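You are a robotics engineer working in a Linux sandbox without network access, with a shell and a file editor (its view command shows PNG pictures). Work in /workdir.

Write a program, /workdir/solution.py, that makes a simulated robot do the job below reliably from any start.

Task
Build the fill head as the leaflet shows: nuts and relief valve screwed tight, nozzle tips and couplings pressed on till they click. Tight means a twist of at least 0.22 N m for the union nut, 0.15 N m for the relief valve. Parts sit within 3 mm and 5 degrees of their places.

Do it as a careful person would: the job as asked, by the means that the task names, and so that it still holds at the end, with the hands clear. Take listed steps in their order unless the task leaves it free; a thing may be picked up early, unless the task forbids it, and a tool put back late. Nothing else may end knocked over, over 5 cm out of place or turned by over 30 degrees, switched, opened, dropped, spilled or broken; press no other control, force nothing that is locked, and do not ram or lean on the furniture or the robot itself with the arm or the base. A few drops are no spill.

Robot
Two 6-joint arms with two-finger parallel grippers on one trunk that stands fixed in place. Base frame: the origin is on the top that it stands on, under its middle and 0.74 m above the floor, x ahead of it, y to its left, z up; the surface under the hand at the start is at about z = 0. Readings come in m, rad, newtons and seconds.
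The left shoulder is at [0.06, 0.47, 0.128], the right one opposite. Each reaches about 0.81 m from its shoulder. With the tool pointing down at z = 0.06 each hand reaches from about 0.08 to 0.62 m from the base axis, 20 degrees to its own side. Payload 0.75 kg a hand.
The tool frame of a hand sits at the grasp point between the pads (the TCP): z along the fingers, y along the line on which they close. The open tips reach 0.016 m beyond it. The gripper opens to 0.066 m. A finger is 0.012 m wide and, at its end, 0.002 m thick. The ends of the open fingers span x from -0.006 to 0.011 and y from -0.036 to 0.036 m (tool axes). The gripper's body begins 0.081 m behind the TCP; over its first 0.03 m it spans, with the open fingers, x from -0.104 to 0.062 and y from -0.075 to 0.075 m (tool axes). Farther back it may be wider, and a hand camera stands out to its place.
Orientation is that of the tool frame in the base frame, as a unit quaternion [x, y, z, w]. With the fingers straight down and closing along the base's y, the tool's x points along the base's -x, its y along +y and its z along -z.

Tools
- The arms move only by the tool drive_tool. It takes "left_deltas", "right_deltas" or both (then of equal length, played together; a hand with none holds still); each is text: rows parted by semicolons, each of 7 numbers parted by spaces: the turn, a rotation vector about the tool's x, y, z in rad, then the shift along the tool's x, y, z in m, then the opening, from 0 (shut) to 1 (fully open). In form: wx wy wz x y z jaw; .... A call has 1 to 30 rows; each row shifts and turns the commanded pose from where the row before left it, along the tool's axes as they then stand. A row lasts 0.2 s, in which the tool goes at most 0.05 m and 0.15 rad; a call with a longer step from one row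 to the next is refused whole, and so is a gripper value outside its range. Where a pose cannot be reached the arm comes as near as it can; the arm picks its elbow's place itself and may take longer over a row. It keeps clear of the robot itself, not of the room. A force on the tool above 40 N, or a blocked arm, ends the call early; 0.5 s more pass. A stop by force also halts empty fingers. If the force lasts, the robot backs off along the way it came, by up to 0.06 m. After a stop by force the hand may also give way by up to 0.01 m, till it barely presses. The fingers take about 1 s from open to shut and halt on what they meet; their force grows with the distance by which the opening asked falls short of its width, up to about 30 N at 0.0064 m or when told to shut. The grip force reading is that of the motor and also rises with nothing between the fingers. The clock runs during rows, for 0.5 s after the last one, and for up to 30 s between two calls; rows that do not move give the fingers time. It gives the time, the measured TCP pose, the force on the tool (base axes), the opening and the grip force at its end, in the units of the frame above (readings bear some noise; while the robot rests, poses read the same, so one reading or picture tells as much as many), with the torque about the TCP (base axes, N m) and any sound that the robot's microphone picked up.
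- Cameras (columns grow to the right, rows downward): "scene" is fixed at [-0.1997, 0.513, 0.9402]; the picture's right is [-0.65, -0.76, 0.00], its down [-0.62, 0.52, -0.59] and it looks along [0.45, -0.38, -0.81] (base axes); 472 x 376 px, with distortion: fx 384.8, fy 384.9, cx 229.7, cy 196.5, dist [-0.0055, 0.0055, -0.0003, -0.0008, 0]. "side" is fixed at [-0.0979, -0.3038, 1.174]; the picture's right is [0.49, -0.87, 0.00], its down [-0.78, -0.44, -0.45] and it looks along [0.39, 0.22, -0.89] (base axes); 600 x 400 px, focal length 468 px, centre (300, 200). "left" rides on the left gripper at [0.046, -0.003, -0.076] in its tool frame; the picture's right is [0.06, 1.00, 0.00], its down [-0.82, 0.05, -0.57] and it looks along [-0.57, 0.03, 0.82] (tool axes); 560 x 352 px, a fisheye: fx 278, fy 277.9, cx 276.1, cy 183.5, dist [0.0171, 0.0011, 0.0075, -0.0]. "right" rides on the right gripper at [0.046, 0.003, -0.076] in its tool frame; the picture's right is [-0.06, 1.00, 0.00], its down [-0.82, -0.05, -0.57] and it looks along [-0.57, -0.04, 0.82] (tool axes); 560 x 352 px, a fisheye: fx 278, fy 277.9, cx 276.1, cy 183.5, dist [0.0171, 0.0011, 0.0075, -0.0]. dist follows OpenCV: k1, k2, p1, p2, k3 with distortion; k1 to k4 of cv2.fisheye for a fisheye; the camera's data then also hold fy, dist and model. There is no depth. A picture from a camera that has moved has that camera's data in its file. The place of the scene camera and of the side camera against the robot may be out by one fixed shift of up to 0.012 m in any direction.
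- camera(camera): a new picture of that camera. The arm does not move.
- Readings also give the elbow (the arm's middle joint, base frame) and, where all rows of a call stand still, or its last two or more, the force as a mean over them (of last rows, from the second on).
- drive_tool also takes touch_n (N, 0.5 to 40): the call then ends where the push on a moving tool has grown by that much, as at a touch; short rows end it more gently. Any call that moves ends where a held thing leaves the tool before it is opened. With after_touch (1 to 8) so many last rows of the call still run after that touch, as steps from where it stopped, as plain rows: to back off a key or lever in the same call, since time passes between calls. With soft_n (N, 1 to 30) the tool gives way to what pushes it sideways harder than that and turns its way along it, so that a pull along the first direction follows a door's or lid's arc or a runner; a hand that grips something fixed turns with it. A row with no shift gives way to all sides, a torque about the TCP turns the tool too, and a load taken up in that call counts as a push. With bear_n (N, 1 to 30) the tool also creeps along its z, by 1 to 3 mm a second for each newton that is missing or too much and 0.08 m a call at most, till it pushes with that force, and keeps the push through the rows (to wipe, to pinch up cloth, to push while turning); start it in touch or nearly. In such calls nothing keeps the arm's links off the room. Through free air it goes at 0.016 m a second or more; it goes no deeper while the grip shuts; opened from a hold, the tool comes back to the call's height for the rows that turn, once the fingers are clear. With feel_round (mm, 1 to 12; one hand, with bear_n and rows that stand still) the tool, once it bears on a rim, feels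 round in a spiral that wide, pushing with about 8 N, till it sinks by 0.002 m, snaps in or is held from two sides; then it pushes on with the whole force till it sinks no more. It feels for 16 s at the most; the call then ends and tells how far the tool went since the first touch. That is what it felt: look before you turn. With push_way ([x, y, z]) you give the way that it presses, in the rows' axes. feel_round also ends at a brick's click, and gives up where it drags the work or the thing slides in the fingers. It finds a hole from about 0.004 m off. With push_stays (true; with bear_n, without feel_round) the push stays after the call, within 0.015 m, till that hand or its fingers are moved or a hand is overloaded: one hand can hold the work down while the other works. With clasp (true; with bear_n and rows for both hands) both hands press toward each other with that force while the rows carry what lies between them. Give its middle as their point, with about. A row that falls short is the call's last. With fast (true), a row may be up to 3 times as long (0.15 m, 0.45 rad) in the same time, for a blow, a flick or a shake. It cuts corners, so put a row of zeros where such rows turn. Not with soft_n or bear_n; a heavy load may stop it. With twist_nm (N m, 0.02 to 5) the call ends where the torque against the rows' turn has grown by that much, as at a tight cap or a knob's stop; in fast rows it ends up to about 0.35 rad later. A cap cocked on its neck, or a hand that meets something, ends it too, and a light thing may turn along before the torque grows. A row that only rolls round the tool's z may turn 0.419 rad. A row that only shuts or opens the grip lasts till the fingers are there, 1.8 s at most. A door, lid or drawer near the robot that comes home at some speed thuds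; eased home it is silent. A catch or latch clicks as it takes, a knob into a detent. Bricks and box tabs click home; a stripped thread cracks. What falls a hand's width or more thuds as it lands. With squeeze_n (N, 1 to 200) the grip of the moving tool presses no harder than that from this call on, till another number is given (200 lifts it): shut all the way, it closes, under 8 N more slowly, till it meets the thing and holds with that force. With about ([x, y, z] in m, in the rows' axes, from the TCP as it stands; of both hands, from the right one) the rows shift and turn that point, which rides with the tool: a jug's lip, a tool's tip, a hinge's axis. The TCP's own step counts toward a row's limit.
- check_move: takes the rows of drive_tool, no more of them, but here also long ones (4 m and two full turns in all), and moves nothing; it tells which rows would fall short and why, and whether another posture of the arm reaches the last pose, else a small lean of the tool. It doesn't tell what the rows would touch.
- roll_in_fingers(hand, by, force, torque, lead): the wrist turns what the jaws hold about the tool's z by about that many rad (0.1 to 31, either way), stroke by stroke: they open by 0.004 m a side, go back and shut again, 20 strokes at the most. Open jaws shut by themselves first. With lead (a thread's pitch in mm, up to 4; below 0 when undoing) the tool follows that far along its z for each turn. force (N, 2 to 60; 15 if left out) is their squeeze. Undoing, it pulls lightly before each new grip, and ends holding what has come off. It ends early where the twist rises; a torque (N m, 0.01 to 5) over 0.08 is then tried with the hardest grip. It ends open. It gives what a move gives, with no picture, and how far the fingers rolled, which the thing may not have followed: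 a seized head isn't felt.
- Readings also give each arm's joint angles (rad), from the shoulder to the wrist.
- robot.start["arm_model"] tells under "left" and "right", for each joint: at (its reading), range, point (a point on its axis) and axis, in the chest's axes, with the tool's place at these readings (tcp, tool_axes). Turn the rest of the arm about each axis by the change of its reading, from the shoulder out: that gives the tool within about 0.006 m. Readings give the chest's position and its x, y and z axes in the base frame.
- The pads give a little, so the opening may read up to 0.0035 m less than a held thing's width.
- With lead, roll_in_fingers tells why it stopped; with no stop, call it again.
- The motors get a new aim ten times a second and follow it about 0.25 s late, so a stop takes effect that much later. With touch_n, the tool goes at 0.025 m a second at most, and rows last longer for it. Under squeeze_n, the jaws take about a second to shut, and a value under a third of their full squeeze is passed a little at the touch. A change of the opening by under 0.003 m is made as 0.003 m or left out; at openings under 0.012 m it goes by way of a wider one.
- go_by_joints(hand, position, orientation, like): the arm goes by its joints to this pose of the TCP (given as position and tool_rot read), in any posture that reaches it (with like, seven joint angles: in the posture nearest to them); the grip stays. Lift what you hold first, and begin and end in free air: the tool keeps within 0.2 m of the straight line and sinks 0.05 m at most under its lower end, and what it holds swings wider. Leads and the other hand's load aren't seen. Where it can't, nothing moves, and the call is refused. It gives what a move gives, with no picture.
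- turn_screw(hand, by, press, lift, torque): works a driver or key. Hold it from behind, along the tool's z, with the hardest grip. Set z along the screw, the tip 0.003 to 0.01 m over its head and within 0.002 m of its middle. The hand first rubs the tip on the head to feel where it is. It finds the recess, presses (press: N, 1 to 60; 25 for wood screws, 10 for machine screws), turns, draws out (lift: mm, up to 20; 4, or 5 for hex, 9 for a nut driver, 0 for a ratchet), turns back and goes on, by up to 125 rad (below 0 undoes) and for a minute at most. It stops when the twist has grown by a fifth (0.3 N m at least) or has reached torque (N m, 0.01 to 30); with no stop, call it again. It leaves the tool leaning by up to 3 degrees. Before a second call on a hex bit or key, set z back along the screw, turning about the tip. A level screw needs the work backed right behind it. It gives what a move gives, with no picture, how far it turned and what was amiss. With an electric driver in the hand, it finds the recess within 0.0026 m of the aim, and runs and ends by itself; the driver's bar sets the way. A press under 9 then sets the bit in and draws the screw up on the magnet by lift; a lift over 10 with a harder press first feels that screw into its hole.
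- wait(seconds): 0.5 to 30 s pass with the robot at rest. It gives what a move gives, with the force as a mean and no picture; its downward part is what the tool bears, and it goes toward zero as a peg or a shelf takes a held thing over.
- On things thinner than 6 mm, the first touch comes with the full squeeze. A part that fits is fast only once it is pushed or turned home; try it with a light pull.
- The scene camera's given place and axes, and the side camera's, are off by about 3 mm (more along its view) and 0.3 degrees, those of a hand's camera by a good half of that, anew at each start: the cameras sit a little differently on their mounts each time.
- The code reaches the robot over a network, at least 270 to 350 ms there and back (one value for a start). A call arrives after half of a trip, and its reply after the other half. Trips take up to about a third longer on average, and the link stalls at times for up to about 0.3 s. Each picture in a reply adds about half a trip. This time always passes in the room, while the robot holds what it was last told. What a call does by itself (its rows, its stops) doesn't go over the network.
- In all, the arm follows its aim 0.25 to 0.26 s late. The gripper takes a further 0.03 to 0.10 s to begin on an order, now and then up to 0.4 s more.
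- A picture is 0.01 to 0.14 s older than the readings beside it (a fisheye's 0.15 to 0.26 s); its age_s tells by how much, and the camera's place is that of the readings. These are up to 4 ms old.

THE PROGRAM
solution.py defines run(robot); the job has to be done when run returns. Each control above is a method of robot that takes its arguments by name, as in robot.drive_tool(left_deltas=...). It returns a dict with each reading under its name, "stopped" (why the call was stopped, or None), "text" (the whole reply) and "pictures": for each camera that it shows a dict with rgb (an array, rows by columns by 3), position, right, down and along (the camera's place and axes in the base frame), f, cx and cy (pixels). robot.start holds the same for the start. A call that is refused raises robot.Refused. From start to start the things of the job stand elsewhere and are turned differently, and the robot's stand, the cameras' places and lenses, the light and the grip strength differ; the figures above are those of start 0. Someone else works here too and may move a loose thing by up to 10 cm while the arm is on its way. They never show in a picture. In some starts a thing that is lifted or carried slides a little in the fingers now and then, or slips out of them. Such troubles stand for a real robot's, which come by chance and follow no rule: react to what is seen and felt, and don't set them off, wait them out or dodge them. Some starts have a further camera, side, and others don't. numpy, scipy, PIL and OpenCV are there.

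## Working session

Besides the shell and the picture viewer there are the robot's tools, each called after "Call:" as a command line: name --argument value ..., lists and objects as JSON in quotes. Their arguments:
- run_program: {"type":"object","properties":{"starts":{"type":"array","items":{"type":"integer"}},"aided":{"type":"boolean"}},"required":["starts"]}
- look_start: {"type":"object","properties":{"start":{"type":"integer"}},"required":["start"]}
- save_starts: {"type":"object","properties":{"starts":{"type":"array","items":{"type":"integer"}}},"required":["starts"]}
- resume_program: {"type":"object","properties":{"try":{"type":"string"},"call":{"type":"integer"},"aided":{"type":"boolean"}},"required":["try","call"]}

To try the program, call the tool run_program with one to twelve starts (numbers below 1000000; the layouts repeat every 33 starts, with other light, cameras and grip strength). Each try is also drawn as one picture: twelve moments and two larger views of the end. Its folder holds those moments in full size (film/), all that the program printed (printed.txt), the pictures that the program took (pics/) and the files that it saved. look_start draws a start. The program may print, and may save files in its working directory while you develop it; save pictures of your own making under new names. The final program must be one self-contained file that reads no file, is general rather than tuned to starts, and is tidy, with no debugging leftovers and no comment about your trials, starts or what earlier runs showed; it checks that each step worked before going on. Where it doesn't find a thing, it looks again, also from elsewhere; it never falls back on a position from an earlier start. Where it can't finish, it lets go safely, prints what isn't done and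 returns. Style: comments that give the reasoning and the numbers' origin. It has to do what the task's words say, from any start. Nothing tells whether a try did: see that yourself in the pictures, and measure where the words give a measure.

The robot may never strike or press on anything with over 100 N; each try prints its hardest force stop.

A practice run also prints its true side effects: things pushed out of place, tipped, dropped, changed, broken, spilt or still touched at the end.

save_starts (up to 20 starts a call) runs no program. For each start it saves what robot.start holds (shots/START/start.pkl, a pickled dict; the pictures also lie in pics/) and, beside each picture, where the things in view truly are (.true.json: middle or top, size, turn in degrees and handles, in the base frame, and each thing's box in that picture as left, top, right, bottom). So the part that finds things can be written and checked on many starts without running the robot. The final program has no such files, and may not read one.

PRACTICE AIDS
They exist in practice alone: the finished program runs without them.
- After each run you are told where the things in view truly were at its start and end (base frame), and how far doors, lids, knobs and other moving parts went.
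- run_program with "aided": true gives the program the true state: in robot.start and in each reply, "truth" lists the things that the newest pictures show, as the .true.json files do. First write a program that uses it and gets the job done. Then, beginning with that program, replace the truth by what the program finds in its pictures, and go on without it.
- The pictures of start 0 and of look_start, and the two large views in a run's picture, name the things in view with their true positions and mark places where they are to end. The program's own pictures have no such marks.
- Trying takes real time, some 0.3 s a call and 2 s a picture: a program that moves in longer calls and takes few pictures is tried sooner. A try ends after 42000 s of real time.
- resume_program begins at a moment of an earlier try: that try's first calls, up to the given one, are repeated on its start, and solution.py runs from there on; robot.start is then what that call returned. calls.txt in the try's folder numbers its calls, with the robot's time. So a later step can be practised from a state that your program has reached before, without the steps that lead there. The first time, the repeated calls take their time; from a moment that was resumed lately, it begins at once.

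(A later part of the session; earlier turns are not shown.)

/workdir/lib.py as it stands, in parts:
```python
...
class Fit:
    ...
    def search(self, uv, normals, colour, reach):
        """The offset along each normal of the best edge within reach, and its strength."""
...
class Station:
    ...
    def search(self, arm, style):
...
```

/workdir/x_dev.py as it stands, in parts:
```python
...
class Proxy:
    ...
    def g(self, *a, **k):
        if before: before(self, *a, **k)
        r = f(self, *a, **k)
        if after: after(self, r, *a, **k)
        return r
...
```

```bash
cd /workdir && awk '/STOCK 1298/,/DONE nozzle tip 1/' runs/049_start39/trace.txt | grep -v "ask " | cut -c1-200 | head -70; awk '/STOCK 1298/,/DONE nozzle tip 1/' runs/049_start39/trace.txt | grep "ask " | sort | uniq -c
```

```text
STOCK 1298 2858s cpu 124 mem 279 views 266..301 missing [] rack 1 leaflet 2
   part coupling [182.  35.  12.] tilt 97 shade 1.19
   part nozzle tip [ 214. -513.   10.] tilt 92 shade 1.17
   part coupling [116. 119.   9.] tilt 96 shade 0.50
WAY nozzle tip 1 [ 214. -513.   10.] NONE
WAY removal nozzle tip [ 214. -513.   10.] ('right', '90/270/0.5', '1.0', array([168., -60.]))
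  1538 2963s r [ 217 -516   61] off [-0.5 -2.1  1.8] w33.6 g0 F [ 7 -3  0] Mz 0.02 
    v302 sight_manifold n0 sh0.00 q0.00 d [0. 0. 0.] ax [0. 0. 0.]
    v302 fit_of n45 sh0.98 q0.93 d [-0.4  0.   0.2] ax [ 1.2 -0.3  0.7]
    v302 fit_of n24 sh0.51 q0.46 d [0.7 0.6 0.1] ax [-2.7  0.5  0.4]
  1540 2966s r [ 218 -512   23] off [ 1.3  1.7 -0.6] w33.6 g0 F [ 0 -1  5] Mz -0.08 
  1541 2968s r [ 218 -513   23] off [ 1.2  0.4 -1.1] w33.6 g0 F [0 1 5] Mz 0.05 
  1542 2969s r [ 216 -514   24] off [-1.2 -0.2  0.3] w33.6 g0 F [ 0 -1  5] Mz -0.04 
  1543 2971s r [ 216 -514   24] off [-0.5 -0.6  0.1] w33.6 g0 F [0 1 5] Mz 0.03 
  1544 2972s r [ 217 -514   20] off [ 0.2 -0.5  0.1] w33.6 g0 F [ 0 -1  5] Mz 0.07 
  1545 2974s r [ 217 -513   19] off [-0.1  0.2 -1.2] w23.1 g33 F [0 0 6] Mz 0.03 
  1546 2976s r [ 217 -513   59] off [ 0.3  0.  -1.2] w23.1 g33 F [ 1 -2 -7] Mz -0.04 
    v303 held n44 q0.79/0.79 pad [0.1 0.1 0.6] lean 0.0 
  1548 2982s r [180 -55  59] off [-0.2  1.6  0.9] w23.1 g33 F [-4 -9  0] Mz -0.03 
    v304 sight_manifold n30 sh1.00 q0.96 d [ 1.1  0.1 -1. ] ax [-0.2 -0.  -0. ]
    v304 held n45 q0.82/0.85 
  1550 2985s r [180 -57  22] off [-0.5 -0.1 -0.2] w23.1 g32 F [0 2 4] Mz 0.00 
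  1551 2987s r [180 -56  19] off [-0.2  0.3  4.3] w23.1 g33 F [ 0 -2 15] Mz 0.01 
  1552 2988s r [180 -55  19] off [-0.1  1.1  5.2] w23.1 g33 F [ 1  1 18] Mz 0.01 
SINK nozzle tip 0.4 of -1.0 F18
  1553 2989s r [177 -56  17] off [-2.9  0.9  3.1] w33.6 g0 F [-3 -1 15] Mz -0.04 
  1554 2992s r [178 -55  58] off [ 1.2  0.2 -0.8] w34.2 g0 F [ 1 -1 -5] Mz -0.04 
    v305 sight_manifold n28 sh1.00 q0.98 d [-0.4 -0.3 -0.8] ax [ 0.1  0.1 -0. ]
    v305 fit_of n46 sh1.00 q0.96 d [-0.3 -0.6  0.5] ax [-0.   0.2  0.3]
    v305 fit_of n22 sh0.48 q0.47 d [-0.9 -0.5  0.5] ax [ 0.  -0.6  0.3]
WAY nozzle tip 1 [180. -61.   9.] r-90(1.0+1.0) > l-52(2.5+2.5) > l0(0.7+1.6)
  1571 3010s r [181 -60  59] off [-0.7  0.7 -0.4] w28.2 g0 F [-3 -8  1] Mz -0.02 
    v306 sight_manifold n32 sh1.00 q0.83 d [ 1.1  0.6 -0.9] ax [-0.3 -0.1 -0. ]
    v306 fit_of n58 sh0.89 q0.84 d [-0.3 -0.8  0.9] ax [-0.   0.3 -0.7]
    v306 fit_of n30 sh0.48 q0.41 d [-2.9 -0.6  0.6] ax [ 0.  -0.7  0.1]
  1573 3013s r [181 -61  26] off [-0.3  0.7  2. ] w28.2 g0 F [1 2 3] Mz -0.06 
  1574 3015s r [183 -62  23] off [ 2.  -1.1 -0.9] w28.2 g0 F [0 1 4] Mz -0.04 
  1575 3017s r [183 -61  23] off [ 2.   0.2 -0.8] w28.2 g0 F [1 1 4] Mz -0.06 
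  1576 3019s r [181 -62  23] off [-0.5 -1.1 -1.1] w28.2 g0 F [0 2 3] Mz -0.04 
  1577 3020s r [179 -60  24] off [-2.6  1.1  0.6] w28.2 g0 F [ 0 -1  4] Mz -0.03 
  1578 3022s r [181 -61  26] off [-0.8 -0.2  1.7] w28.2 g0 F [1 2 3] Mz -0.05 
  1579 3023s r [181 -60  21] off [-0.5  1.1  0.9] w28.2 g0 F [0 1 4] Mz -0.07 
  1580 3025s r [181 -61  19] off [-0.3  0.3 -0.6] w16.8 g33 F [1 3 7] Mz -0.05 
  1581 3027s r [180 -61  58] off [-1.   0.4 -1.7] w16.8 g33 F [ 0  0 -6] Mz 0.00 
    v307 held n53 q0.65/0.66 pad [-0.9  0.2  0.6] lean 2.0 
  1583 3030s r [122 -61  59] off [ 2.2 -1.3  0. ] w16.8 g33 F [ 2 11 -1] Mz -0.10 
    v308 sight_manifold n15 sh1.00 q0.80 d [ 0.6 -0.8 -1.2] ax [-0.1  0.3 -0. ]
    v308 held n55 q0.68/0.69 
  1585 3034s r [120 -59  24] off [-0.1  0.7  0.9] w16.8 g33 F [0 2 4] Mz 0.00 
  1586 3035s r [120 -60  18] off [-0.2  0.6  1.9] w16.8 g33 F [ 0  2 10] Mz -0.02 
SINK nozzle tip -0.7 of -1.0 F10
  1587 3037s r [120 -60  17] off [-0.4 -0.1  0.4] w27.9 g0 F [1 2 5] Mz 0.05 
  1588 3039s r [119 -61  59] off [-0.7 -0.3  0.2] w27.9 g0 F [ 0  1 -6] Mz 0.05 
    v309 sight_manifold n15 sh0.75 q0.76 d [-0.5 -1.3 -1.1] ax [ 0.1  0.3 -0. ]
    v309 fit_of n59 sh0.89 q0.84 d [-1.3  0.6 -0.7] ax [ 0.2 -0.1 -0.9]
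    v309 fit_of n31 sh0.48 q0.43 d [-2.8 -2.2 -0.3] ax [-0.   0.   0.1]
WAY nozzle tip 1 [119. -59.   9.] r-52(2.3+2.5) > l0(0.7+1.6)
  1590 3047s r [121 -53  55] off [-1.3 -0.7  0.7] w27.9 g0 F [ -3 -13   0] Mz -0.05 
    v310 sight_manifold n17 sh1.00 q1.00 d [ 0.4 -0.2  0.4] ax [-0.1  0.1 -0. ]
    v310 fit_of n56 sh0.90 q0.85 d [ 0.7 -0.2 -0.2] ax [-0.2  0.1  0.1]
    v310 fit_of n25 sh0.37 q0.34 d [ 0.5 -0.2  0.2] ax [ 0.4 -0.2  0.2]
  1592 3050s r [123 -51  18] off [ 0.3  1.3 -0.5] w27.9 g0 F [0 3 4] Mz 0.00 
  1593 3052s r [125 -53  18] off [ 2.1 -0.2 -0.3] w27.9 g0 F [0 2 3] Mz -0.02 
  1594 3054s r [123 -54  17] off [ 0.3 -1.  -1.8] w27.9 g0 F [1 3 2] Mz -0.03 
  1595 3056s r [123 -52  19] off [-0.4  0.4  0.9] w27.9 g0 F [-1 -3  2] Mz -0.04 
  1596 3057s r [123 -53  16] off [-0.3  0.   1.2] w27.9 g0 F [0 1 3] Mz -0.02 
  1597 3058s r [123 -53  15] off [-0.2  0.2  0.2] w16.8 g33 F [2 6 6] Mz -0.02 
  1598 3061s r [122 -53  54] off [-1.1 -0.2 -0.4] w16.8 g33 F [ 0 -1 -5] Mz 0.01 
    v311 held n46 q0.59/0.59 pad [-1.1  0.1  1.2] lean -0.9 
  1600 3066s r [257 175  67] off [2.5 0.6 7.7] w16.8 g33 F [0 2 3] Mz -0.13 
      4     ask False -0
     12     ask False -1
     10     ask False -10
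      3     ask False -2
     10     ask False -3
     22     ask False -4
      8     ask False -5
      8     ask False -6
     16     ask False -7
     12     ask False -8
     34     ask False -9
      6     ask False 0
      2     ask False 1
      3     ask False 10
      6     ask False 3
      2     ask False 4
      1     ask False 5
      2     ask False 6
      4     ask True -0
      6     ask True -1
      4     ask True -3
      2     ask True -5
      2     ask True -7
      2     ask True 0
      2     ask True 1
      1     ask True 10
      3     ask True 11
      4     ask True 12
      6     ask True 13
      2     ask True 14
      1     ask True 15
      6     ask True 16
      3     ask True 17
      1     ask True 18
      3     ask True 19
      3     ask True 2
      3     ask True 20
      6     ask True 3
      4     ask True 4
      3     ask True 5
      7     ask True 6
      1     ask True 7
     10     ask True 8
      4     ask True 9
```

```bash
cd /workdir && cat x_dev.py | head -150; grep -h "^PUSH" runs/04[789]_*/trace.txt | head -5
```

```text
import pickle, time, os, glob, traceback
np.set_printoptions(linewidth=200, suppress=True, precision=1)
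LOG, MOVES, TR = [], [], open('trace.txt', 'w', buffering=1)
def tr(*a): print(*a, file=TR)
def keep(view, arm, tag, **more):
    LOG.append(dict(tag=tag, side=arm.side, file=os.path.abspath('views/%04d.png' % len(LOG)), pose=view.pose, mount=view.mount,
                    width=arm.width, focal=view.focal, centre=view.centre, bend=view.bend, q=arm.q, n=arm.robot.n, tint=getattr(arm, 'table_tint', None),
                    kind=arm.held and arm.held.shape.name, grip=getattr(arm, 'grip', None), fits=[], **more))
    os.makedirs('views', exist_ok=True); cv2.imwrite(LOG[-1]['file'], view.rgb.astype(np.uint8))
    view.entry = LOG[-1]; view.index = len(LOG) - 1
class Proxy:
    def __init__(self, robot, n=0): self.r, self.n, self.start, self.Refused = robot, n, robot.start, robot.Refused
    def __getattr__(self, name):
        f = getattr(self.r, name)
        def call(**k):
            self.n += 1
            return f(**k)
        return call
def checkpoint(cell, tag):
    cell.ck = 1
    names = {id(v): k for k, v in globals().items() if isinstance(v, (type, Turned, Box, Hull)) or type(v).__name__ == 'Kind'}
    class P(pickle.Pickler):
        def persistent_id(self, o): return 'ROBOT' if isinstance(o, Proxy) else names.get(id(o))
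    with open('ck_%04d_%s.pkl' % (cell.robot.n, tag.replace(' ', '_')), 'wb') as f: P(f).dump(cell)
    tr('=== checkpoint', cell.robot.n, tag)
def restore(robot, run, n):
    robot.n = n
    class U(pickle.Unpickler):
        def persistent_load(self, k): return robot if k == 'ROBOT' else globals()[k]
    c = U(open(glob.glob('/workdir/runs/%s/ck_%04d_*' % (run, n))[0], 'rb')).load()
    c.__class__ = globals().get('Job', Fitter)
    if not hasattr(c, 'seats'): c.seats = leaflet_steps()
    for s, new in zip(c.seats, leaflet_steps()): s.__dict__.update({k: v for k, v in new.__dict__.items() if k not in ('part', 'done', 'begun', 'clicked') or k not in s.__dict__})
    for a in c.arms:
        a.jaw_sent = a.jaw
        for k, v in dict(thrust=0, above=None, opening=FULL_OPENING, clicked=False, grip=None, style=Style(0)).items(): a.__dict__.setdefault(k, v)
    c.failures = Counter()
    for k, v in dict(failures=Counter(), rng=np.random.default_rng(0)).items(): c.__dict__.setdefault(k, v)
    for p in c.parts: p.state = p.state.replace('racked', 'loose')
    for s in c.seats: s.done = s.done or bool(s.part and 'ck' not in c.__dict__)
    return c
def dump(cell):
    pickle.dump(dict(log=LOG, manifold=cell.manifold, moves=MOVES), open('log.pkl', 'wb'))
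def extra(r):
    return ' '.join(l for l in r['text'].split('\n') if not l.startswith(('t:', 'left_', 'right_', 'chest', 'left joints', 'right joints')))[:700]
_send = Arm.send
def _logged_send(self, commands, **k):
    q0, c0 = self.q, self.command; ok = None
    try: ok = _send(self, commands, **k)
    finally: _log_move(self, q0, c0, ok)
    return ok
def _log_move(self, q0, c0, ok):
    t = self.tool()[:3, 3]
    MOVES.append(dict(side=self.side, q0=q0, c0=c0, q=self.q, c=self.command, aim=self.aim, d=self.direction, n=self.robot.n, w=self.width, ok=ok))
    tr('  %d %.0fs %s' % (self.robot.n, self.reply['t'], self.side[0]), np.round(t * 1e3).astype(int), 'off', (t - self.tool(self.aim)[:3, 3]) * 1e3, 'w%.1f g%.0f F' % (self.width * 1e3, self.reply[self.side + '_grip_force']), np.round(self.reply.get(self.side + '_mean force', self.reply[self.side + '_force'])).astype(int), 'Mz %.2f' % self.reply[self.side + '_moment'][2], extra(self.reply))
Arm.send = _logged_send
_look = Arm.look
def _logged_look(self):
    v = _look(self); keep(v, self, ''); return v
Arm.look = _logged_look
_fit = Fit.__init__
def _logged_fit(self, view, *a, **k):
    _fit(self, view, *a, **k)
    import sys; who = sys._getframe(1).f_code.co_qualname.replace('.<locals>.<genexpr>', '').split('.')[-1]
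    if hasattr(view, 'entry'):
        view.entry['fits'].append((who, getattr(self, 'samples', None), self.guess, self.pose))
        if Fit.quiet is not None: return Fit.quiet.append(self)
        d = view.pose[:3, :3] @ (self.pose - self.guess)[:3]
        tr('    v%d %s n%d sh%.2f q%.2f' % (view.index, who, self.matched, self.share, self.quality), 'd', d[:, 3] * 1e3, 'ax', np.degrees(d[:, 2]))
Fit.__init__ = _logged_fit
_held = Hands.sight_held
def _logged_held(self, arm, view, *a):
    g = arm.grip.copy(); Fit.quiet = []; _held(self, arm, view, *a); f = Fit.quiet; Fit.quiet = None
    pad = apply(invert(g), PAD)
    tr('    v%d held n%d q%.2f/%.2f' % (view.index, f[0].matched, f[0].quality, f[1].quality), *(['pad', (apply(arm.grip, pad) - PAD) * 1e3, 'lean %.1f' % np.degrees(to_twist(arm.grip @ invert(g))[1])] if (g != arm.grip).any() else []), 'SLID' * int(f[1].quality > f[0].quality + 0.15))
Hands.sight_held = _logged_held; Fit.quiet = None

_gauge = Hands.gauge
def _logged_gauge(self, arm, seat, *a):
    h = _gauge(self, arm, seat, *a); p = seat.part.pose
    tr('GAUGE', seat.name, (p - self.seat_pose(seat))[:3, 3] * 1e3, 'ax', np.degrees(p[:2, 2])); return h
Hands.gauge = _logged_gauge

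def lean_of(h): return '%d' % round(np.degrees(h.style.lean)) + ('/%d/%.1f' % (np.degrees(h.style.skew), h.style.share) if h.style.share else '')
def wrap_method(cls, name, before=None, after=None):
    f = getattr(cls, name)
    def g(self, *a, **k):
        if before: before(self, *a, **k)
        r = f(self, *a, **k)
        if after: after(self, r, *a, **k)
        return r
    setattr(cls, name, g)
import resource
def stamp(c): return '%d %.0fs cpu %.0f mem %d' % (c.robot.n, max(a.reply['t'] for a in c.arms), time.process_time(), resource.getrusage(resource.RUSAGE_SELF).ru_maxrss / 1024)
def show_stock(c, r, views, least):
    tr('STOCK', stamp(c), 'views %d..%d' % (views[0].index, views[-1].index), 'missing', [k.name for k in c.missing()], 'rack', len(c.rack), 'leaflet', len(c.leaflet))
    for p in c.parts:
        if p.state != 'fitted': tr('   part', p.shape.name, np.round(p.middle() * 1e3), 'tilt %.0f shade %.2f' % (np.degrees(np.arccos(p.pose[2, 2].clip(-1, 1))), p.shade))
def show_way(c, way, part, seat):
    tr('WAY', seat.name, np.round(part.middle() * 1e3), 'NONE' if not way else ' > '.join('%s%s(%.1f+%.1f)' % (l.take.arm.side[0], lean_of(l.take), l.take.cost, l.give.cost) for l in way))
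def show_swing(c, s, seat): tr('SWING', s.arm.side, 'lean %.0f' % np.degrees(np.arctan2(s.grip[0, 2], -s.grip[2, 2])), np.degrees([s.first, s.last, s.entry]))
def step_done(c, r, seat):
    tr('DONE', seat.name, stamp(c)); checkpoint(c, seat.name); dump(c)
wrap_method(Job, 'take_stock', after=show_stock)
wrap_method(Job, 'way', after=show_way)
wrap_method(Job, 'removal', after=lambda c, r, p, at: tr('WAY removal', p.shape.name, np.round(p.middle() * 1e3), r and (r.take.arm.side, lean_of(r.take), '%.1f' % r.take.cost, np.round(r.goal.pose[:2, 3] * 1e3))))
wrap_method(Arm, 'allows', after=lambda a, r, path: tr('    ask', r, '%.0f' % (min(map(a.berth, path)) * 1e3)))
wrap_method(Job, 'swing', after=show_swing)
wrap_method(Job, 'step', after=step_done)
wrap_method(Job, 'get_ready', after=lambda c, r: (checkpoint(c, 'survey'), dump(c)))
wrap_method(Job, 'recover', before=lambda c, seat: checkpoint(c, 'trouble'))
wrap_method(Job, 'push', after=lambda c, r, *a: tr('PUSH clicked', a[1].clicked))
wrap_method(Job, 'inspect', after=lambda c, r, *a: tr('INSPECT', r))
wrap_method(Job, 'sink', after=lambda c, r, hold, h, *a: tr('SINK', hold.arm.held.shape.name, '%.1f of %.1f F%.0f' % (c.height(hold) * 1e3, h * 1e3, hold.arm.thrust)))
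JOBS = []
wrap_method(Job, '__init__', after=lambda c, r, robot: JOBS.append(c))
_trouble = Trouble.__init__
def _logged_trouble(self, text):
    import sys; f = sys._getframe(1); names = []
    while f and len(names) < 9:
        if f.f_code.co_name not in ('g', '_logged_send', '_logged_gauge'): names.append(f.f_code.co_name)
        f = f.f_back
    _trouble(self, text); tr('TROUBLE', text, '<', ' '.join(names[:5]))
Trouble.__init__ = _logged_trouble
_run = run
def run(robot):
    try: _run(Proxy(robot))
    finally: dump(JOBS[0])
def resumed(robot, run, n, seats=None, recover=False):
    job = restore(Proxy(robot), run, n); everything = job.seats
    try:
        todo = [job.seats[i] for i in seats] if seats else [s for s in job.seats if not s.done]
        for seat in todo:
            for attempt in range(4):
                try:
                    if attempt or recover: job.recover(seat); recover = False
                    job.step(seat); break
                except Trouble as e: print(seat.name, e)
            else: break
        job.finish()
    finally: dump(job)
PUSH clicked True
PUSH clicked True
PUSH clicked True
PUSH clicked True
PUSH clicked True
```

```bash
cd /workdir && cat > ck.py <<'EOF'
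# per run: pressed seats' last PUSH state and last gauge; screwed seats' last gauge; bells' last gauge
import sys,re,glob,collections
import numpy as np
H=collections.defaultdict(list); AX=collections.defaultdict(list)
for f in sorted(sum((glob.glob('runs/%s*/trace.txt'%p) for p in sys.argv[1:]),[])):
    push=[];g=None;heard=[]
    for l in open(f):
        if l.startswith('PUSH'): push.append('True' in l)
        if l.startswith('GAUGE'): g=[float(x) for x in re.findall(r'-?\d+\.\d*',l)]
        if 'heard' in l: heard.append(re.search(r'heard:[^\n]{0,30}',l).group(0).strip())
        if l.startswith('DONE'):
            name=' '.join(l.split()[1:3])
            if g: H[name].append(g[2]); AX[name].append(np.hypot(*g[3:5]))
            if push and (not push[-1] or len(push)>1): print(f.split('/')[1],l.strip()[:30],push,g,heard)
            elif [h for h in heard if 'snap' not in h]: print(f.split('/')[1],l.strip()[:30],heard)
            push=[];g=None;heard=[]
for k in H: print(k,len(H[k]),'h %.1f +- %.1f [%.1f %.1f]'%(np.mean(H[k]),np.std(H[k]),min(H[k]),max(H[k])),'ax max %.1f'%max(AX[k]))
EOF
python ck.py 047 048 049
```

```text
047_start29 DONE black coupling on BEER 19 [True, True] [0.3, 0.2, 0.8, 0.3, -0.8] ['heard: snap']
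047_start30 DONE union nut 2 754 1690s cpu ['heard: thud stopped in row 8 (left h']
047_start31 DONE nozzle tip 3 1223 2739s c [False, True] [0.3, 0.4, -1.4, 1.1, -0.4] ['heard: snap']
047_start32 DONE black coupling on BEER 12 [True, True] [-0.0, 0.5, 0.2, -0.1, -0.2] ['heard: snap']
047_start42 DONE black coupling on BEER 12 [True, True] [0.4, 0.5, 0.8, 0.1, -0.1] ['heard: snap']
047_start44 DONE nozzle tip 3 1390 2836s c [False, False, False] [0.1, 0.3, -0.5, 0.3, 0.9] ['heard: snap stops so far: 2, the har']
047_start88 DONE black coupling on BEER 13 [True, True] [0.3, 0.5, -0.1, 0.2, -0.5] ['heard: snap']
048_start35 DONE union nut 3 801 1848s cpu ['heard: thud stopped in row 5 (right']
048_start35 DONE black coupling on BEER 17 [True, True] [-0.0, 0.5, 0.3, 0.1, 0.2] ['heard: snap']
048_start36 DONE relief valve 272 677s cpu ['heard: thud, thud stopped in row 12']
048_start36 DONE nozzle tip 3 1611 3554s c [False, True] [0.6, -0.9, -1.0, 0.9, -0.6] ['heard: thud stops so far: 1, the har', 'heard: snap stops so far: 1, the har']
048_start36 DONE nozzle tip 2 1771 3844s c [False, False] [0.1, 0.1, -0.6, 0.9, -0.6] ['heard: snap stops so far: 1, the har']
048_start64 DONE black coupling on BEER 12 [True, True] [0.8, 0.4, 0.8, 0.2, 0.1] ['heard: snap']
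049_start38 DONE black coupling on BEER 12 [True, True] [0.1, 0.4, 0.4, 0.0, 0.0] ['heard: snap']
049_start39 DONE black coupling on BEER 18 [True, True] [0.0, 0.1, -0.1, 0.0, 0.2] ['heard: snap']
049_start49 DONE nozzle tip 1 1106 2390s c [False, True] [-0.1, 0.1, -0.4, 0.9, -0.4] ['heard: snap stops so far: 1, the har']
049_start99 DONE union nut 1 964 2112s cpu ['heard: thud stopped in row 6 (left h']
relief valve 24 h -0.2 +- 0.3 [-0.8 0.5] ax max 1.5
fill tube 96 h -0.3 +- 0.5 [-1.6 1.0] ax max 1.7
union nut 96 h -0.1 +- 0.3 [-0.9 0.8] ax max 1.3
can bell 96 h 0.4 +- 0.4 [-0.6 1.4] ax max 1.0
nozzle tip 96 h -0.1 +- 0.5 [-1.4 1.0] ax max 2.1
grey coupling 23 h 0.5 +- 0.2 [0.1 1.0] ax max 1.1
black coupling 23 h 0.6 +- 0.5 [-0.1 1.4] ax max 1.5
```

```bash
cd /workdir && grep -n "heard: snap stops" -B28 -A22 runs/047_start44/trace.txt | awk '/^--/{n++} n==0' | cut -c1-170 | head -5; awk '/DONE nozzle tip 4/,/DONE nozzle tip 3/' runs/047_start44/trace.txt | grep -v "^    v\|ask" | tail -75 | cut -c1-190
```

```text
2067-  1328 2730s r [102 -97  21] off [ 0.9 -1.5 -2.3] w27.7 g0 F [0 0 2] Mz 0.01 stops so far: 2, the hardest at 42 N
2068-  1329 2732s r [101 -96  23] off [ 0.7 -0.2  0.1] w27.7 g0 F [1 3 2] Mz 0.06 stops so far: 2, the hardest at 42 N
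2069-  1330 2733s r [100 -95  21] off [-0.4  0.5  1.7] w27.7 g0 F [1 1 3] Mz 0.05 stops so far: 2, the hardest at 42 N
2070-  1331 2735s r [100 -96  20] off [-1.1  0.2  1.3] w16.6 g33 F [1 0 5] Mz -0.02 stops so far: 2, the hardest at 42 N
2071-  1332 2737s r [ 98 -97  61] off [-2.3 -0.6  1.6] w16.6 g33 F [ 0  0 -6] Mz -0.01 stops so far: 2, the hardest at 42 N
  1314 2700s r [141 -40  56] off [-0.9 -0.6  0.4] w16.9 g33 F [ 1  0 -5] Mz 0.03 stops so far: 2, the hardest at 42 N
  1316 2706s r [106 -98  61] off [-0.7 -2.6  1.4] w16.6 g33 F [1 3 2] Mz 0.05 stops so far: 2, the hardest at 42 N
  1318 2708s r [108 -96  23] off [ 0.6 -0.3 -1.1] w16.6 g33 F [ 0 -3  3] Mz -0.02 stops so far: 2, the hardest at 42 N
  1319 2710s r [107 -97  19] off [ 0.4 -1.4  4. ] w16.6 g33 F [-2 -9 10] Mz -0.04 stops so far: 2, the hardest at 42 N
SINK nozzle tip -0.5 of -1.0 F10
  1320 2712s r [108 -98  16] off [ 0.8 -1.8  1.1] w27.0 g0 F [ -2 -10   8] Mz -0.02 stops so far: 2, the hardest at 42 N
  1321 2714s r [109 -97  62] off [0.6 0.8 1.8] w27.7 g0 F [-1 -2 -6] Mz -0.05 stops so far: 2, the hardest at 42 N
WAY nozzle tip 3 [ 100. -101.   12.] r12(1.2+1.5)
  1324 2724s r [ 99 -94  61] off [-1.6  2.1  1.8] w27.7 g0 F [1 1 3] Mz 0.04 stops so far: 2, the hardest at 42 N
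  1326 2727s r [100 -95  21] off [-0.3  1.2 -1.6] w27.7 g0 F [0 2 4] Mz -0.01 stops so far: 2, the hardest at 42 N
  1327 2729s r [103 -96  22] off [ 1.8 -0.  -1.3] w27.7 g0 F [0 4 3] Mz 0.08 stops so far: 2, the hardest at 42 N
  1328 2730s r [102 -97  21] off [ 0.9 -1.5 -2.3] w27.7 g0 F [0 0 2] Mz 0.01 stops so far: 2, the hardest at 42 N
  1329 2732s r [101 -96  23] off [ 0.7 -0.2  0.1] w27.7 g0 F [1 3 2] Mz 0.06 stops so far: 2, the hardest at 42 N
  1330 2733s r [100 -95  21] off [-0.4  0.5  1.7] w27.7 g0 F [1 1 3] Mz 0.05 stops so far: 2, the hardest at 42 N
  1331 2735s r [100 -96  20] off [-1.1  0.2  1.3] w16.6 g33 F [1 0 5] Mz -0.02 stops so far: 2, the hardest at 42 N
  1332 2737s r [ 98 -97  61] off [-2.3 -0.6  1.6] w16.6 g33 F [ 0  0 -6] Mz -0.01 stops so far: 2, the hardest at 42 N
  1334 2745s r [327 -18 193] off [ 1.1  1.6 -2.4] w16.6 g33 F [ -7 -12  -4] Mz -0.01 stops so far: 2, the hardest at 42 N
  1335 2746s r [325 -19 184] off [-0.5  0.1 -1.8] w16.6 g33 F [ 9 14  4] Mz 0.05 stops so far: 2, the hardest at 42 N
  1337 2749s r [326 -21 185] off [ 0.4 -1.2 -0.1] w16.6 g33 F [ 8 14  4] Mz 0.01 stops so far: 2, the hardest at 42 N
  1338 2750s r [324 -20 187] off [-1.4 -0.3  1.1] w16.6 g33 F [ 8 13  2] Mz 0.01 stops so far: 2, the hardest at 42 N
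  1339 2752s r [325 -19 186] off [-0.5  0.3  1. ] w16.6 g33 F [ 8 14  4] Mz 0.01 stops so far: 2, the hardest at 42 N
  1340 2753s r [327 -20 180] off [ 1.3 -0.5  1. ] w16.6 g33 F [ 8 14  4] Mz 0.00 stops so far: 2, the hardest at 42 N
  1341 2755s r [326 -20 178] off [ 0.3 -0.5  4.9] w16.6 g33 F [ 7 13  6] Mz -0.03 stops so far: 2, the hardest at 42 N
  1342 2756s r [326 -20 178] off [ 0.3 -0.6  4.9] w16.6 g33 F [ 7 13  5] Mz 0.00 stops so far: 2, the hardest at 42 N
SINK nozzle tip 8.2 of 7.0 F4
  1343 2757s r [326 -22 178] off [ 0.4 -2.2  0.5] w16.6 g32 F [-1 -1 -2] Mz -0.01 stops so far: 2, the hardest at 42 N
  1344 2758s r [326 -22 177] off [ 0.3 -3.6  0.6] w16.6 g34 F [-4 -2  0] Mz -0.05 stops so far: 2, the hardest at 42 N
  1345 2760s r [326 -22 176] off [ 0.4 -5.4  0.1] w16.6 g33 F [-4 -3  5] Mz 0.01 stops so far: 2, the hardest at 42 N
  1346 2761s r [326 -22 175] off [ 0.6 -6.7 -0.2] w16.6 g33 F [-5 -6  8] Mz 0.02 stops so far: 2, the hardest at 42 N
  1347 2762s r [326 -22 175] off [ 0.8 -8.3  1. ] w16.6 g33 F [ 0  3 16] Mz 0.04 stops so far: 2, the hardest at 42 N
  1348 2763s r [326 -22 175] off [ 1.  -8.6  0.9] w16.6 g34 F [-2 -1 16] Mz 0.00 stops so far: 2, the hardest at 42 N
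  1349 2764s r [326 -23 174] off [ 0.9 -9.   0.8] w16.6 g33 F [-3 -1 18] Mz -0.01 stops so far: 2, the hardest at 42 N
  1350 2766s r [326 -23 174] off [ 0.9 -9.3  0.6] w16.6 g33 F [ 4 10 28] Mz 0.03 stops so far: 2, the hardest at 42 N
  1351 2767s r [326 -24 172] off [  1.1 -10.4  -0.9] w16.6 g33 F [ 2  6 26] Mz -0.06 stops so far: 2, the hardest at 42 N
  1352 2768s r [326 -26 167] off [  1.4 -12.   -3.7] w16.2 g33 F [ 5 10 28] Mz -0.03 stops so far: 2, the hardest at 42 N
TROUBLE the nozzle tip has slipped out of the fingers < check_load send follow push fit
  1353 2770s r [326 -39 127] off [0. 0. 0.] w0.0 g26 F [-1 -2  2] Mz 0.00 heard: snap stops so far: 2, the hardest at 42 N stopped in row 2 (right hand): the held thing left the tool; the co
=== checkpoint 1353 trouble
  1354 2772s r [326 -39 127] off [0.1 0.  0.2] w28.1 g0 F [-3 -4 -1] Mz 0.00 stops so far: 2, the hardest at 42 N
  1355 2774s r [326 -39 195] off [ 0.5 -0.4 -0. ] w28.1 g0 F [ -8 -14  -6] Mz -0.01 stops so far: 2, the hardest at 42 N
  1356 2780s r [326 -15 207] off [ 0.5  0.5 -2.4] w28.1 g0 F [ 7 12  3] Mz -0.03 stops so far: 2, the hardest at 42 N
  1358 2783s r [324 -17 177] off [-0.7 -1.2 -1.2] w28.1 g0 F [2 3 4] Mz 0.00 stops so far: 2, the hardest at 42 N
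GAUGE nozzle tip 3 [ 0.3  0.7 -0.7] ax [1.1 2.2]
  1360 2787s r [323 -15 211] off [-0.5  1.2  1.6] w28.1 g0 F [ 0  1 -6] Mz 0.03 stops so far: 2, the hardest at 42 N
INSPECT True
  1361 2791s r [332 -15 215] off [2.6 0.1 1.8] w11.9 g0 F [ -8 -14  -7] Mz 0.03 stops so far: 2, the hardest at 42 N
  1363 2794s r [330 -16 197] off [ 1.3 -0.8 -0.9] w11.9 g0 F [12 20  7] Mz -0.01 stops so far: 2, the hardest at 42 N
  1365 2796s r [329 -16 198] off [-0.4 -0.6 -0. ] w11.9 g0 F [ 6 10  1] Mz -0.02 stops so far: 2, the hardest at 42 N
  1366 2797s r [327 -14 195] off [-2.2  1.6 -2.9] w11.9 g0 F [5 9 0] Mz 0.07 stops so far: 2, the hardest at 42 N
  1367 2799s r [330 -16 205] off [ 0.9 -1.   7.3] w11.9 g0 F [3 6 1] Mz 0.03 stops so far: 2, the hardest at 42 N
  1368 2801s r [330 -15 193] off [ 0.7  0.6 -4.8] w11.9 g0 F [11 20  7] Mz 0.00 stops so far: 2, the hardest at 42 N
  1369 2802s r [328 -14 201] off [-1.   1.2  3.1] w11.9 g0 F [5 9 1] Mz 0.02 stops so far: 2, the hardest at 42 N
  1370 2804s r [329 -16 194] off [-0.4 -0.5 -3.7] w11.9 g0 F [10 20  7] Mz -0.01 stops so far: 2, the hardest at 42 N
  1371 2806s r [327 -14 203] off [-1.7  1.6  4.6] w11.9 g0 F [ 8 15  5] Mz -0.01 stops so far: 2, the hardest at 42 N
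  1372 2807s r [329 -16 196] off [ 0.5 -1.1 -2. ] w11.9 g0 F [10 20  6] Mz 0.02 stops so far: 2, the hardest at 42 N
  1373 2809s r [328 -16 203] off [-0.7 -1.1  4.7] w11.9 g0 F [-2 -5 -4] Mz 0.01 stops so far: 2, the hardest at 42 N
  1374 2810s r [329 -14 192] off [-0.2  1.7 -6. ] w11.9 g0 F [11 19  7] Mz 0.04 stops so far: 2, the hardest at 42 N
  1375 2812s r [329 -16 191] off [-0.1 -0.5 -1.2] w11.9 g0 F [11 20  6] Mz -0.01 stops so far: 2, the hardest at 42 N
  1376 2813s r [329 -16 184] off [-0.1 -0.4 -5.5] w12.6 g2 F [ 6 10  6] Mz 0.01 stops so far: 2, the hardest at 42 N
  1377 2815s r [328 -16 183] off [-0.6 -0.5  0.1] w12.6 g6 F [ 6 11 10] Mz 0.00 stops so far: 2, the hardest at 42 N
  1378 2816s r [328 -16 183] off [-0.9 -0.4  1. ] w12.6 g6 F [ 4  9 15] Mz -0.09 stops so far: 2, the hardest at 42 N
  1379 2817s r [328 -16 183] off [-1.2 -0.4  0.9] w12.6 g5 F [10 18 21] Mz 0.00 stops so far: 2, the hardest at 42 N
  1380 2818s r [328 -16 183] off [-1.5 -0.4  0.9] w13.0 g6 F [ 2  2 14] Mz -0.03 stops so far: 2, the hardest at 42 N
  1381 2820s r [328 -16 183] off [-1.8 -0.3  0.9] w13.0 g6 F [ 1  2 15] Mz -0.01 stops so far: 2, the hardest at 42 N
  1382 2821s r [328 -16 183] off [-2.2 -0.4  0.8] w13.0 g6 F [-2 -5 12] Mz 0.02 stops so far: 2, the hardest at 42 N
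  1383 2822s r [328 -16 183] off [0. 0. 0.] w13.0 g8 F [-4 -6 -2] Mz 0.00 stops so far: 3, the hardest at 42 N stopped in row 2 (right hand): the force on the tool passed its limit at 40 N (
  1384 2824s r [329 -16 185] off [0. 0. 0.] w11.2 g1 F [-3 -5 -2] Mz -0.01 stops so far: 3, the hardest at 42 N stopped in row 2 (right hand): the held thing left the tool; the commanded pos
PUSH clicked False
  1385 2826s r [328 -16 213] off [-0.3 -0.3 -0.2] w10.4 g0 F [-10 -16  -7] Mz -0.03 stops so far: 3, the hardest at 42 N
  1386 2830s r [327 -12 208] off [ 0.9  0.8 -1.4] w27.7 g0 F [ 8 15  5] Mz -0.02 stops so far: 3, the hardest at 42 N
  1388 2833s r [325 -13 179] off [-0.9  0.2  0.4] w27.7 g0 F [ 8 14  4] Mz -0.02 stops so far: 3, the hardest at 42 N
GAUGE nozzle tip 3 [ 0.1  0.3 -0.5] ax [0.3 0.9]
  1390 2836s r [325 -14 210] off [-0.2 -0.7  0.8] w27.7 g0 F [ -7 -13  -6] Mz -0.02 stops so far: 3, the hardest at 42 N
INSPECT True
DONE nozzle tip 3 1390 2836s cpu 134 mem 285
```

```bash
cd /workdir && awk '/DONE nozzle tip 3/,/DONE nozzle tip 2/' runs/048_start36/trace.txt | grep -v "^    v\|ask" | tail -52 | cut -c1-150
```

```text
  1719 3758s r [ 105 -236   59] off [-2.7 -0.8  1.5] w27.6 g0 F [1 2 5] Mz 0.04 stops so far: 1, the hardest at 40 N
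  1721 3760s r [ 107 -235   21] off [-1.3 -0.4 -0.4] w27.6 g0 F [1 2 5] Mz -0.02 stops so far: 1, the hardest at 40 N
  1722 3762s r [ 109 -233   22] off [1.3 1.2 0.1] w27.6 g0 F [1 1 4] Mz 0.08 stops so far: 1, the hardest at 40 N
  1723 3763s r [ 108 -234   22] off [0.3 0.1 0.7] w27.6 g0 F [1 2 5] Mz 0.07 stops so far: 1, the hardest at 40 N
  1724 3765s r [ 108 -235   18] off [ 0.3 -0.6  0.2] w27.6 g0 F [1 3 4] Mz 0.07 stops so far: 1, the hardest at 40 N
  1725 3766s r [ 108 -236   17] off [-0.  -1.2 -1. ] w16.8 g33 F [ 1 -1  4] Mz -0.05 stops so far: 1, the hardest at 40 N
  1726 3769s r [ 106 -234   57] off [-2.1  0.2 -0.8] w16.8 g33 F [ 1 -1 -6] Mz 0.00 stops so far: 1, the hardest at 40 N
  1728 3776s r [340  47 186] off [ 0.6 -1.1 -4.3] w16.7 g33 F [ 9 16  4] Mz 0.04 stops so far: 1, the hardest at 40 N
  1729 3777s r [341  48 181] off [ 1.2 -0.   0.4] w16.7 g33 F [ 8 13  3] Mz 0.02 stops so far: 1, the hardest at 40 N
  1731 3779s r [340  48 182] off [0.3 0.1 2. ] w16.7 g33 F [ 3  6 -1] Mz -0.05 stops so far: 1, the hardest at 40 N
  1732 3781s r [340  48 175] off [-0.   0.   0.3] w16.7 g33 F [10 17  4] Mz 0.06 stops so far: 1, the hardest at 40 N
  1733 3782s r [340  48 174] off [-0.1 -0.3  5.7] w16.7 g33 F [ 9 13  6] Mz 0.08 stops so far: 1, the hardest at 40 N
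  1734 3783s r [340  48 174] off [-0.1 -0.3  5.7] w16.7 g33 F [ 8 13  5] Mz 0.03 stops so far: 1, the hardest at 40 N
SINK nozzle tip 9.0 of 7.0 F4
  1735 3784s r [340  47 171] off [-0.3 -1.1 -1.5] w16.7 g33 F [ 8 20 10] Mz -0.06 stops so far: 1, the hardest at 40 N
  1736 3786s r [339  46 170] off [-0.6 -2.7 -0.1] w16.7 g33 F [10 22 16] Mz 0.03 stops so far: 1, the hardest at 40 N
  1737 3787s r [339  46 170] off [-1.1 -4.   0.9] w16.7 g33 F [-1  6  8] Mz -0.07 stops so far: 1, the hardest at 40 N
  1738 3788s r [339  46 170] off [-1.3 -5.6  1. ] w16.7 g33 F [-1  9 12] Mz -0.11 stops so far: 1, the hardest at 40 N
  1739 3790s r [339  46 170] off [-1.4 -7.2  1. ] w16.7 g33 F [-3  5 15] Mz -0.08 stops so far: 1, the hardest at 40 N
  1740 3791s r [339  45 169] off [-1.3 -9.5  0.1] w16.8 g33 F [-6  2 14] Mz -0.08 stops so far: 1, the hardest at 40 N
  1741 3792s r [339  44 168] off [ -1.  -10.    0.3] w16.7 g33 F [ 3 17 24] Mz -0.07 stops so far: 1, the hardest at 40 N
  1742 3793s r [340  41 158] off [ -0.6 -13.6  -7.8] w15.7 g33 F [ 1 14 22] Mz -0.02 stops so far: 1, the hardest at 40 N
  1743 3796s r [340  41 156] off [-0.1 -7.4 -1.5] w15.6 g33 F [ 3 -2  6] Mz 0.18 heard: snap stops so far: 1, the hardest at 40 N
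PUSH clicked False
  1744 3797s r [340  45 159] off [ 0.5 -2.7  0.9] w27.6 g0 F [2 0 0] Mz 0.06 stops so far: 1, the hardest at 40 N
  1745 3798s r [341  47 179] off [ 1.4 -1.4  4.3] w27.6 g0 F [-3 -4 -6] Mz -0.01 stops so far: 1, the hardest at 40 N
GAUGE nozzle tip 2 [-0.1 -0.2  1.7] ax [-0.3 -4.2]
  1747 3801s r [342  46 188] off [ 0.6 -0.3 -2.3] w27.6 g0 F [-2 -4 -6] Mz -0.06 stops so far: 1, the hardest at 40 N
  1748 3806s r [ 299 -599  273] off [-1.4  1.2  2.7] w27.6 g0 F [ 9 -3  5] Mz 0.01 stops so far: 1, the hardest at 40 N
  1749 3811s l [343  51 213] off [ 1.2 -0.8 -0.1] w12.0 g0 F [-8 13 -7] Mz -0.01 stops so far: 1, the hardest at 40 N
  1751 3814s l [342  52 199] off [-0.5 -0.3  1.4] w12.0 g0 F [  9 -13   5] Mz -0.04 stops so far: 1, the hardest at 40 N
  1753 3816s l [341  51 198] off [-1.  -0.6  0.1] w12.0 g0 F [ 10 -13   5] Mz -0.03 stops so far: 1, the hardest at 40 N
  1754 3817s l [343  53 196] off [ 1.   1.1 -1.8] w12.0 g0 F [  9 -10   3] Mz 0.00 stops so far: 1, the hardest at 40 N
  1755 3819s l [342  52 200] off [-0.3  0.   2.1] w12.0 g0 F [ 3 -4 -1] Mz 0.00 stops so far: 1, the hardest at 40 N
  1756 3820s l [341  51 192] off [-0.8 -0.8 -0.4] w12.0 g0 F [  9 -12   5] Mz -0.01 stops so far: 1, the hardest at 40 N
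  1757 3822s l [341  52 189] off [-1.   0.3 -2.1] w12.0 g0 F [ 3 -4  4] Mz -0.02 stops so far: 1, the hardest at 40 N
  1758 3823s l [341  51 185] off [-0.8 -0.1 -2.5] w12.2 g1 F [-1  0  4] Mz 0.04 stops so far: 1, the hardest at 40 N
  1759 3825s l [342  51 183] off [-0.3 -0.1 -0.6] w13.3 g6 F [ 3 -4 14] Mz 0.05 stops so far: 1, the hardest at 40 N
  1760 3826s l [342  51 183] off [-0.  -0.1  1. ] w13.2 g6 F [ 3 -4 18] Mz 0.05 stops so far: 1, the hardest at 40 N
  1761 3827s l [342  51 183] off [0.4 0.1 0.8] w13.3 g7 F [-1 -1 18] Mz 0.03 stops so far: 1, the hardest at 40 N
  1762 3829s l [342  51 183] off [0.7 0.3 1. ] w13.4 g7 F [-2  2 18] Mz 0.04 stops so far: 1, the hardest at 40 N
  1763 3830s l [341  51 182] off [0.7 0.4 0.2] w13.9 g8 F [-2  0 21] Mz 0.04 stops so far: 1, the hardest at 40 N
  1764 3832s l [341  51 182] off [0.9 0.4 0.7] w14.3 g14 F [-5  4 22] Mz 0.02 stops so far: 1, the hardest at 40 N
  1765 3834s l [342  51 189] off [0. 0. 0.] w10.3 g0 F [-4  5 -4] Mz 0.02 stops so far: 1, the hardest at 40 N stopped in row 5 (left hand): the held 
PUSH clicked False
  1766 3836s l [342  51 213] off [-0.1 -0.1 -0.5] w10.3 g0 F [-8 12 -6] Mz 0.00 stops so far: 1, the hardest at 40 N
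  1767 3838s l [343  54 209] off [1.8 0.5 0.5] w28.3 g0 F [  8 -11   4] Mz -0.03 stops so far: 1, the hardest at 40 N
  1769 3841s l [339  53 179] off [-1.8 -0.6  0.5] w28.3 g0 F [  6 -10   3] Mz 0.02 stops so far: 1, the hardest at 40 N
GAUGE nozzle tip 2 [ 0.1  0.1 -0.6] ax [ 0.9 -0.6]
  1771 3844s l [339  54 210] off [0.2 0.8 1. ] w28.3 g0 F [ 0  1 -5] Mz 0.00 stops so far: 1, the hardest at 40 N
INSPECT True
DONE nozzle tip 2 1771 3844s cpu 234 mem 475
```

```bash
cd /workdir && cat > pf.py <<'EOF'
# force step at the click and overshoot in first pushes
import sys,re,glob,collections
import numpy as np
for f in sorted(sum((glob.glob('runs/%s*/trace.txt'%p) for p in sys.argv[1:]),[])):
    out=[];cur=None;way=''
    for l in open(f):
        if l.startswith('WAY'): way=l.split()[-1].split('(')[0]
        if l.startswith('SINK') and ('nozzle' in l or 'coupling' in l) and 'of -1.0' not in l: cur=[];kind=l.split()[1][0];h0=float(re.findall(r'-?\d+\.\d',l)[0]);continue
        if cur is not None:
            m=re.match(r'\s+\d+ \d+s [lr] \[\s*(-?\d+)\s+(-?\d+)\s+(-?\d+)\].* F \[\s*(-?\d+)\s+(-?\d+)\s+(-?\d+)\]',l)
            if m: cur.append([int(x) for x in m.groups()]+['snap' in l])
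            elif l.startswith(('PUSH','TROUBLE')):
                c=np.array(cur); k=np.flatnonzero(c[:,6])
                out.append('%s:%s %s dz%d'%(kind,way,6+3*k[0] if len(k) else '-',c[0,2]-c[:,2].min())+('!' if l[0]=='T' else '')); cur=None
            elif l.startswith('    v'): cur=None
    print(f.split('/')[1][-7:],' | '.join(out))
EOF
python pf.py 047 048 049
```

```text
start29 n:r0 15 dz10 | n:r0 18 dz9 | n:r0 24 dz15 | n:l12 15 dz8 | c:r0 24 dz9 | c:r0 18 dz8
start30 n:r0 21 dz11 | n:r0 33 dz11 | n:l-12 36 dz36 | n:l0 18 dz14 | c:r0 24 dz9 | c:l0 24 dz12
start31 n:r0 24 dz13 | n:r0 - dz11 | n:r0 36 dz16 | n:l-12 12 dz9
start32 n:r0 15 dz9 | n:r-12 9 dz8 | n:l0 36 dz15 | n:l0 18 dz9 | c:r0 18 dz10 | c:l0 30 dz11
start42 n:r0 15 dz7 | n:r0 12 dz9 | n:r0 33 dz17 | n:l-12 27 dz17 | c:r0 18 dz6 | c:r0 21 dz8
start43 n:r0 12 dz9 | n:r-12 18 dz8 | n:l0 33 dz11 | n:l0 12 dz8 | c:r0 24 dz8 | c:l0 30 dz12
start44 n:r0 12 dz11 | n:r-12 - dz0 | n:r12 - dz11! | n:l0 21 dz11 | n:l0 12 dz8 | c:r0 30 dz15 | c:l-12 21 dz8
start88 n:r0 15 dz10 | n:r-12 27 dz10 | n:l0 24 dz10 | n:l0 18 dz12 | c:r0 24 dz11 | c:l0 21 dz8
start34 n:r0 15 dz10 | n:r0 12 dz10 | n:r0 24 dz11 | n:l-12 15 dz9 | c:r0 21 dz6 | c:l0 21 dz9
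start35 n:r0 12 dz12 | n:r0 21 dz8 | n:r0 27 dz15 | n:l0 33 dz18 | c:r0 15 dz9 | c:r0 21 dz9
start36 n:r0 15 dz11 | n:r-12 - dz25 | n:l-12 33 dz19 | n:r25 30 dz15 | n:l0 21 dz12 | c:r0 18 dz9 | c:l-12 27 dz12
start37 n:r0 21 dz10 | n:l0 21 dz14 | n:l0 15 dz9 | n:l0 15 dz9 | c:r0 21 dz9 | c:l-12 24 dz8
start45 n:r0 15 dz10 | n:r0 18 dz12 | n:l0 21 dz9 | n:l0 12 dz8 | c:r0 24 dz8 | c:r0 18 dz13
start46 n:r0 18 dz8 | n:r0 12 dz9 | n:r0 18 dz9 | n:l-12 24 dz10 | c:r0 21 dz7 | c:l0 18 dz8
start47 n:r0 12 dz9 | n:r-12 12 dz8 | n:l0 18 dz8 | n:l0 18 dz8 | c:r0 18 dz8 | c:l0 21 dz9
start64 n:r0 21 dz9 | n:r0 12 dz9 | n:r0 21 dz10 | n:l-12 15 dz8 | c:r0 24 dz9 | c:l0 18 dz7
start38 n:r0 12 dz8 | n:r-12 33 dz15 | n:l0 27 dz12 | n:l0 12 dz8 | c:r0 24 dz12 | c:l0 21 dz7
start39 n:r0 15 dz9 | n:r0 12 dz11 | n:r0 18 dz9 | n:l0 30 dz10 | c:r0 24 dz14 | c:r0 18 dz6
start40 n:r0 12 dz12 | n:r-12 27 dz12 | n:l0 33 dz14 | n:l0 15 dz8 | c:r0 24 dz12 | c:l0 21 dz7
start41 n:r0 30 dz13 | n:r-12 33 dz17 | n:l0 24 dz11 | n:l0 18 dz9 | c:r0 24 dz9 | c:l0 27 dz9
start48 n:r0 15 dz8 | n:r0 9 dz10 | n:r0 21 dz14 | n:l-12 18 dz11 | c:r0 24 dz8 | c:r0 21 dz9
start49 n:r0 18 dz9 | n:r0 18 dz8 | n:r0 33 dz16 | n:l-12 - dz15 | c:r-12 27 dz10 | c:l0 18 dz8
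start50 n:r0 21 dz10 | n:r0 12 dz9 | n:r-12 27 dz20 | n:l0 18 dz9 | c:r-12 27 dz13 | c:l0 24 dz8
start99 n:r0 27 dz11 | n:r0 9 dz7 | n:r0 24 dz11 | n:l-12 36 dz37 | c:r-12 30 dz13 | c:r0 21 dz8
```

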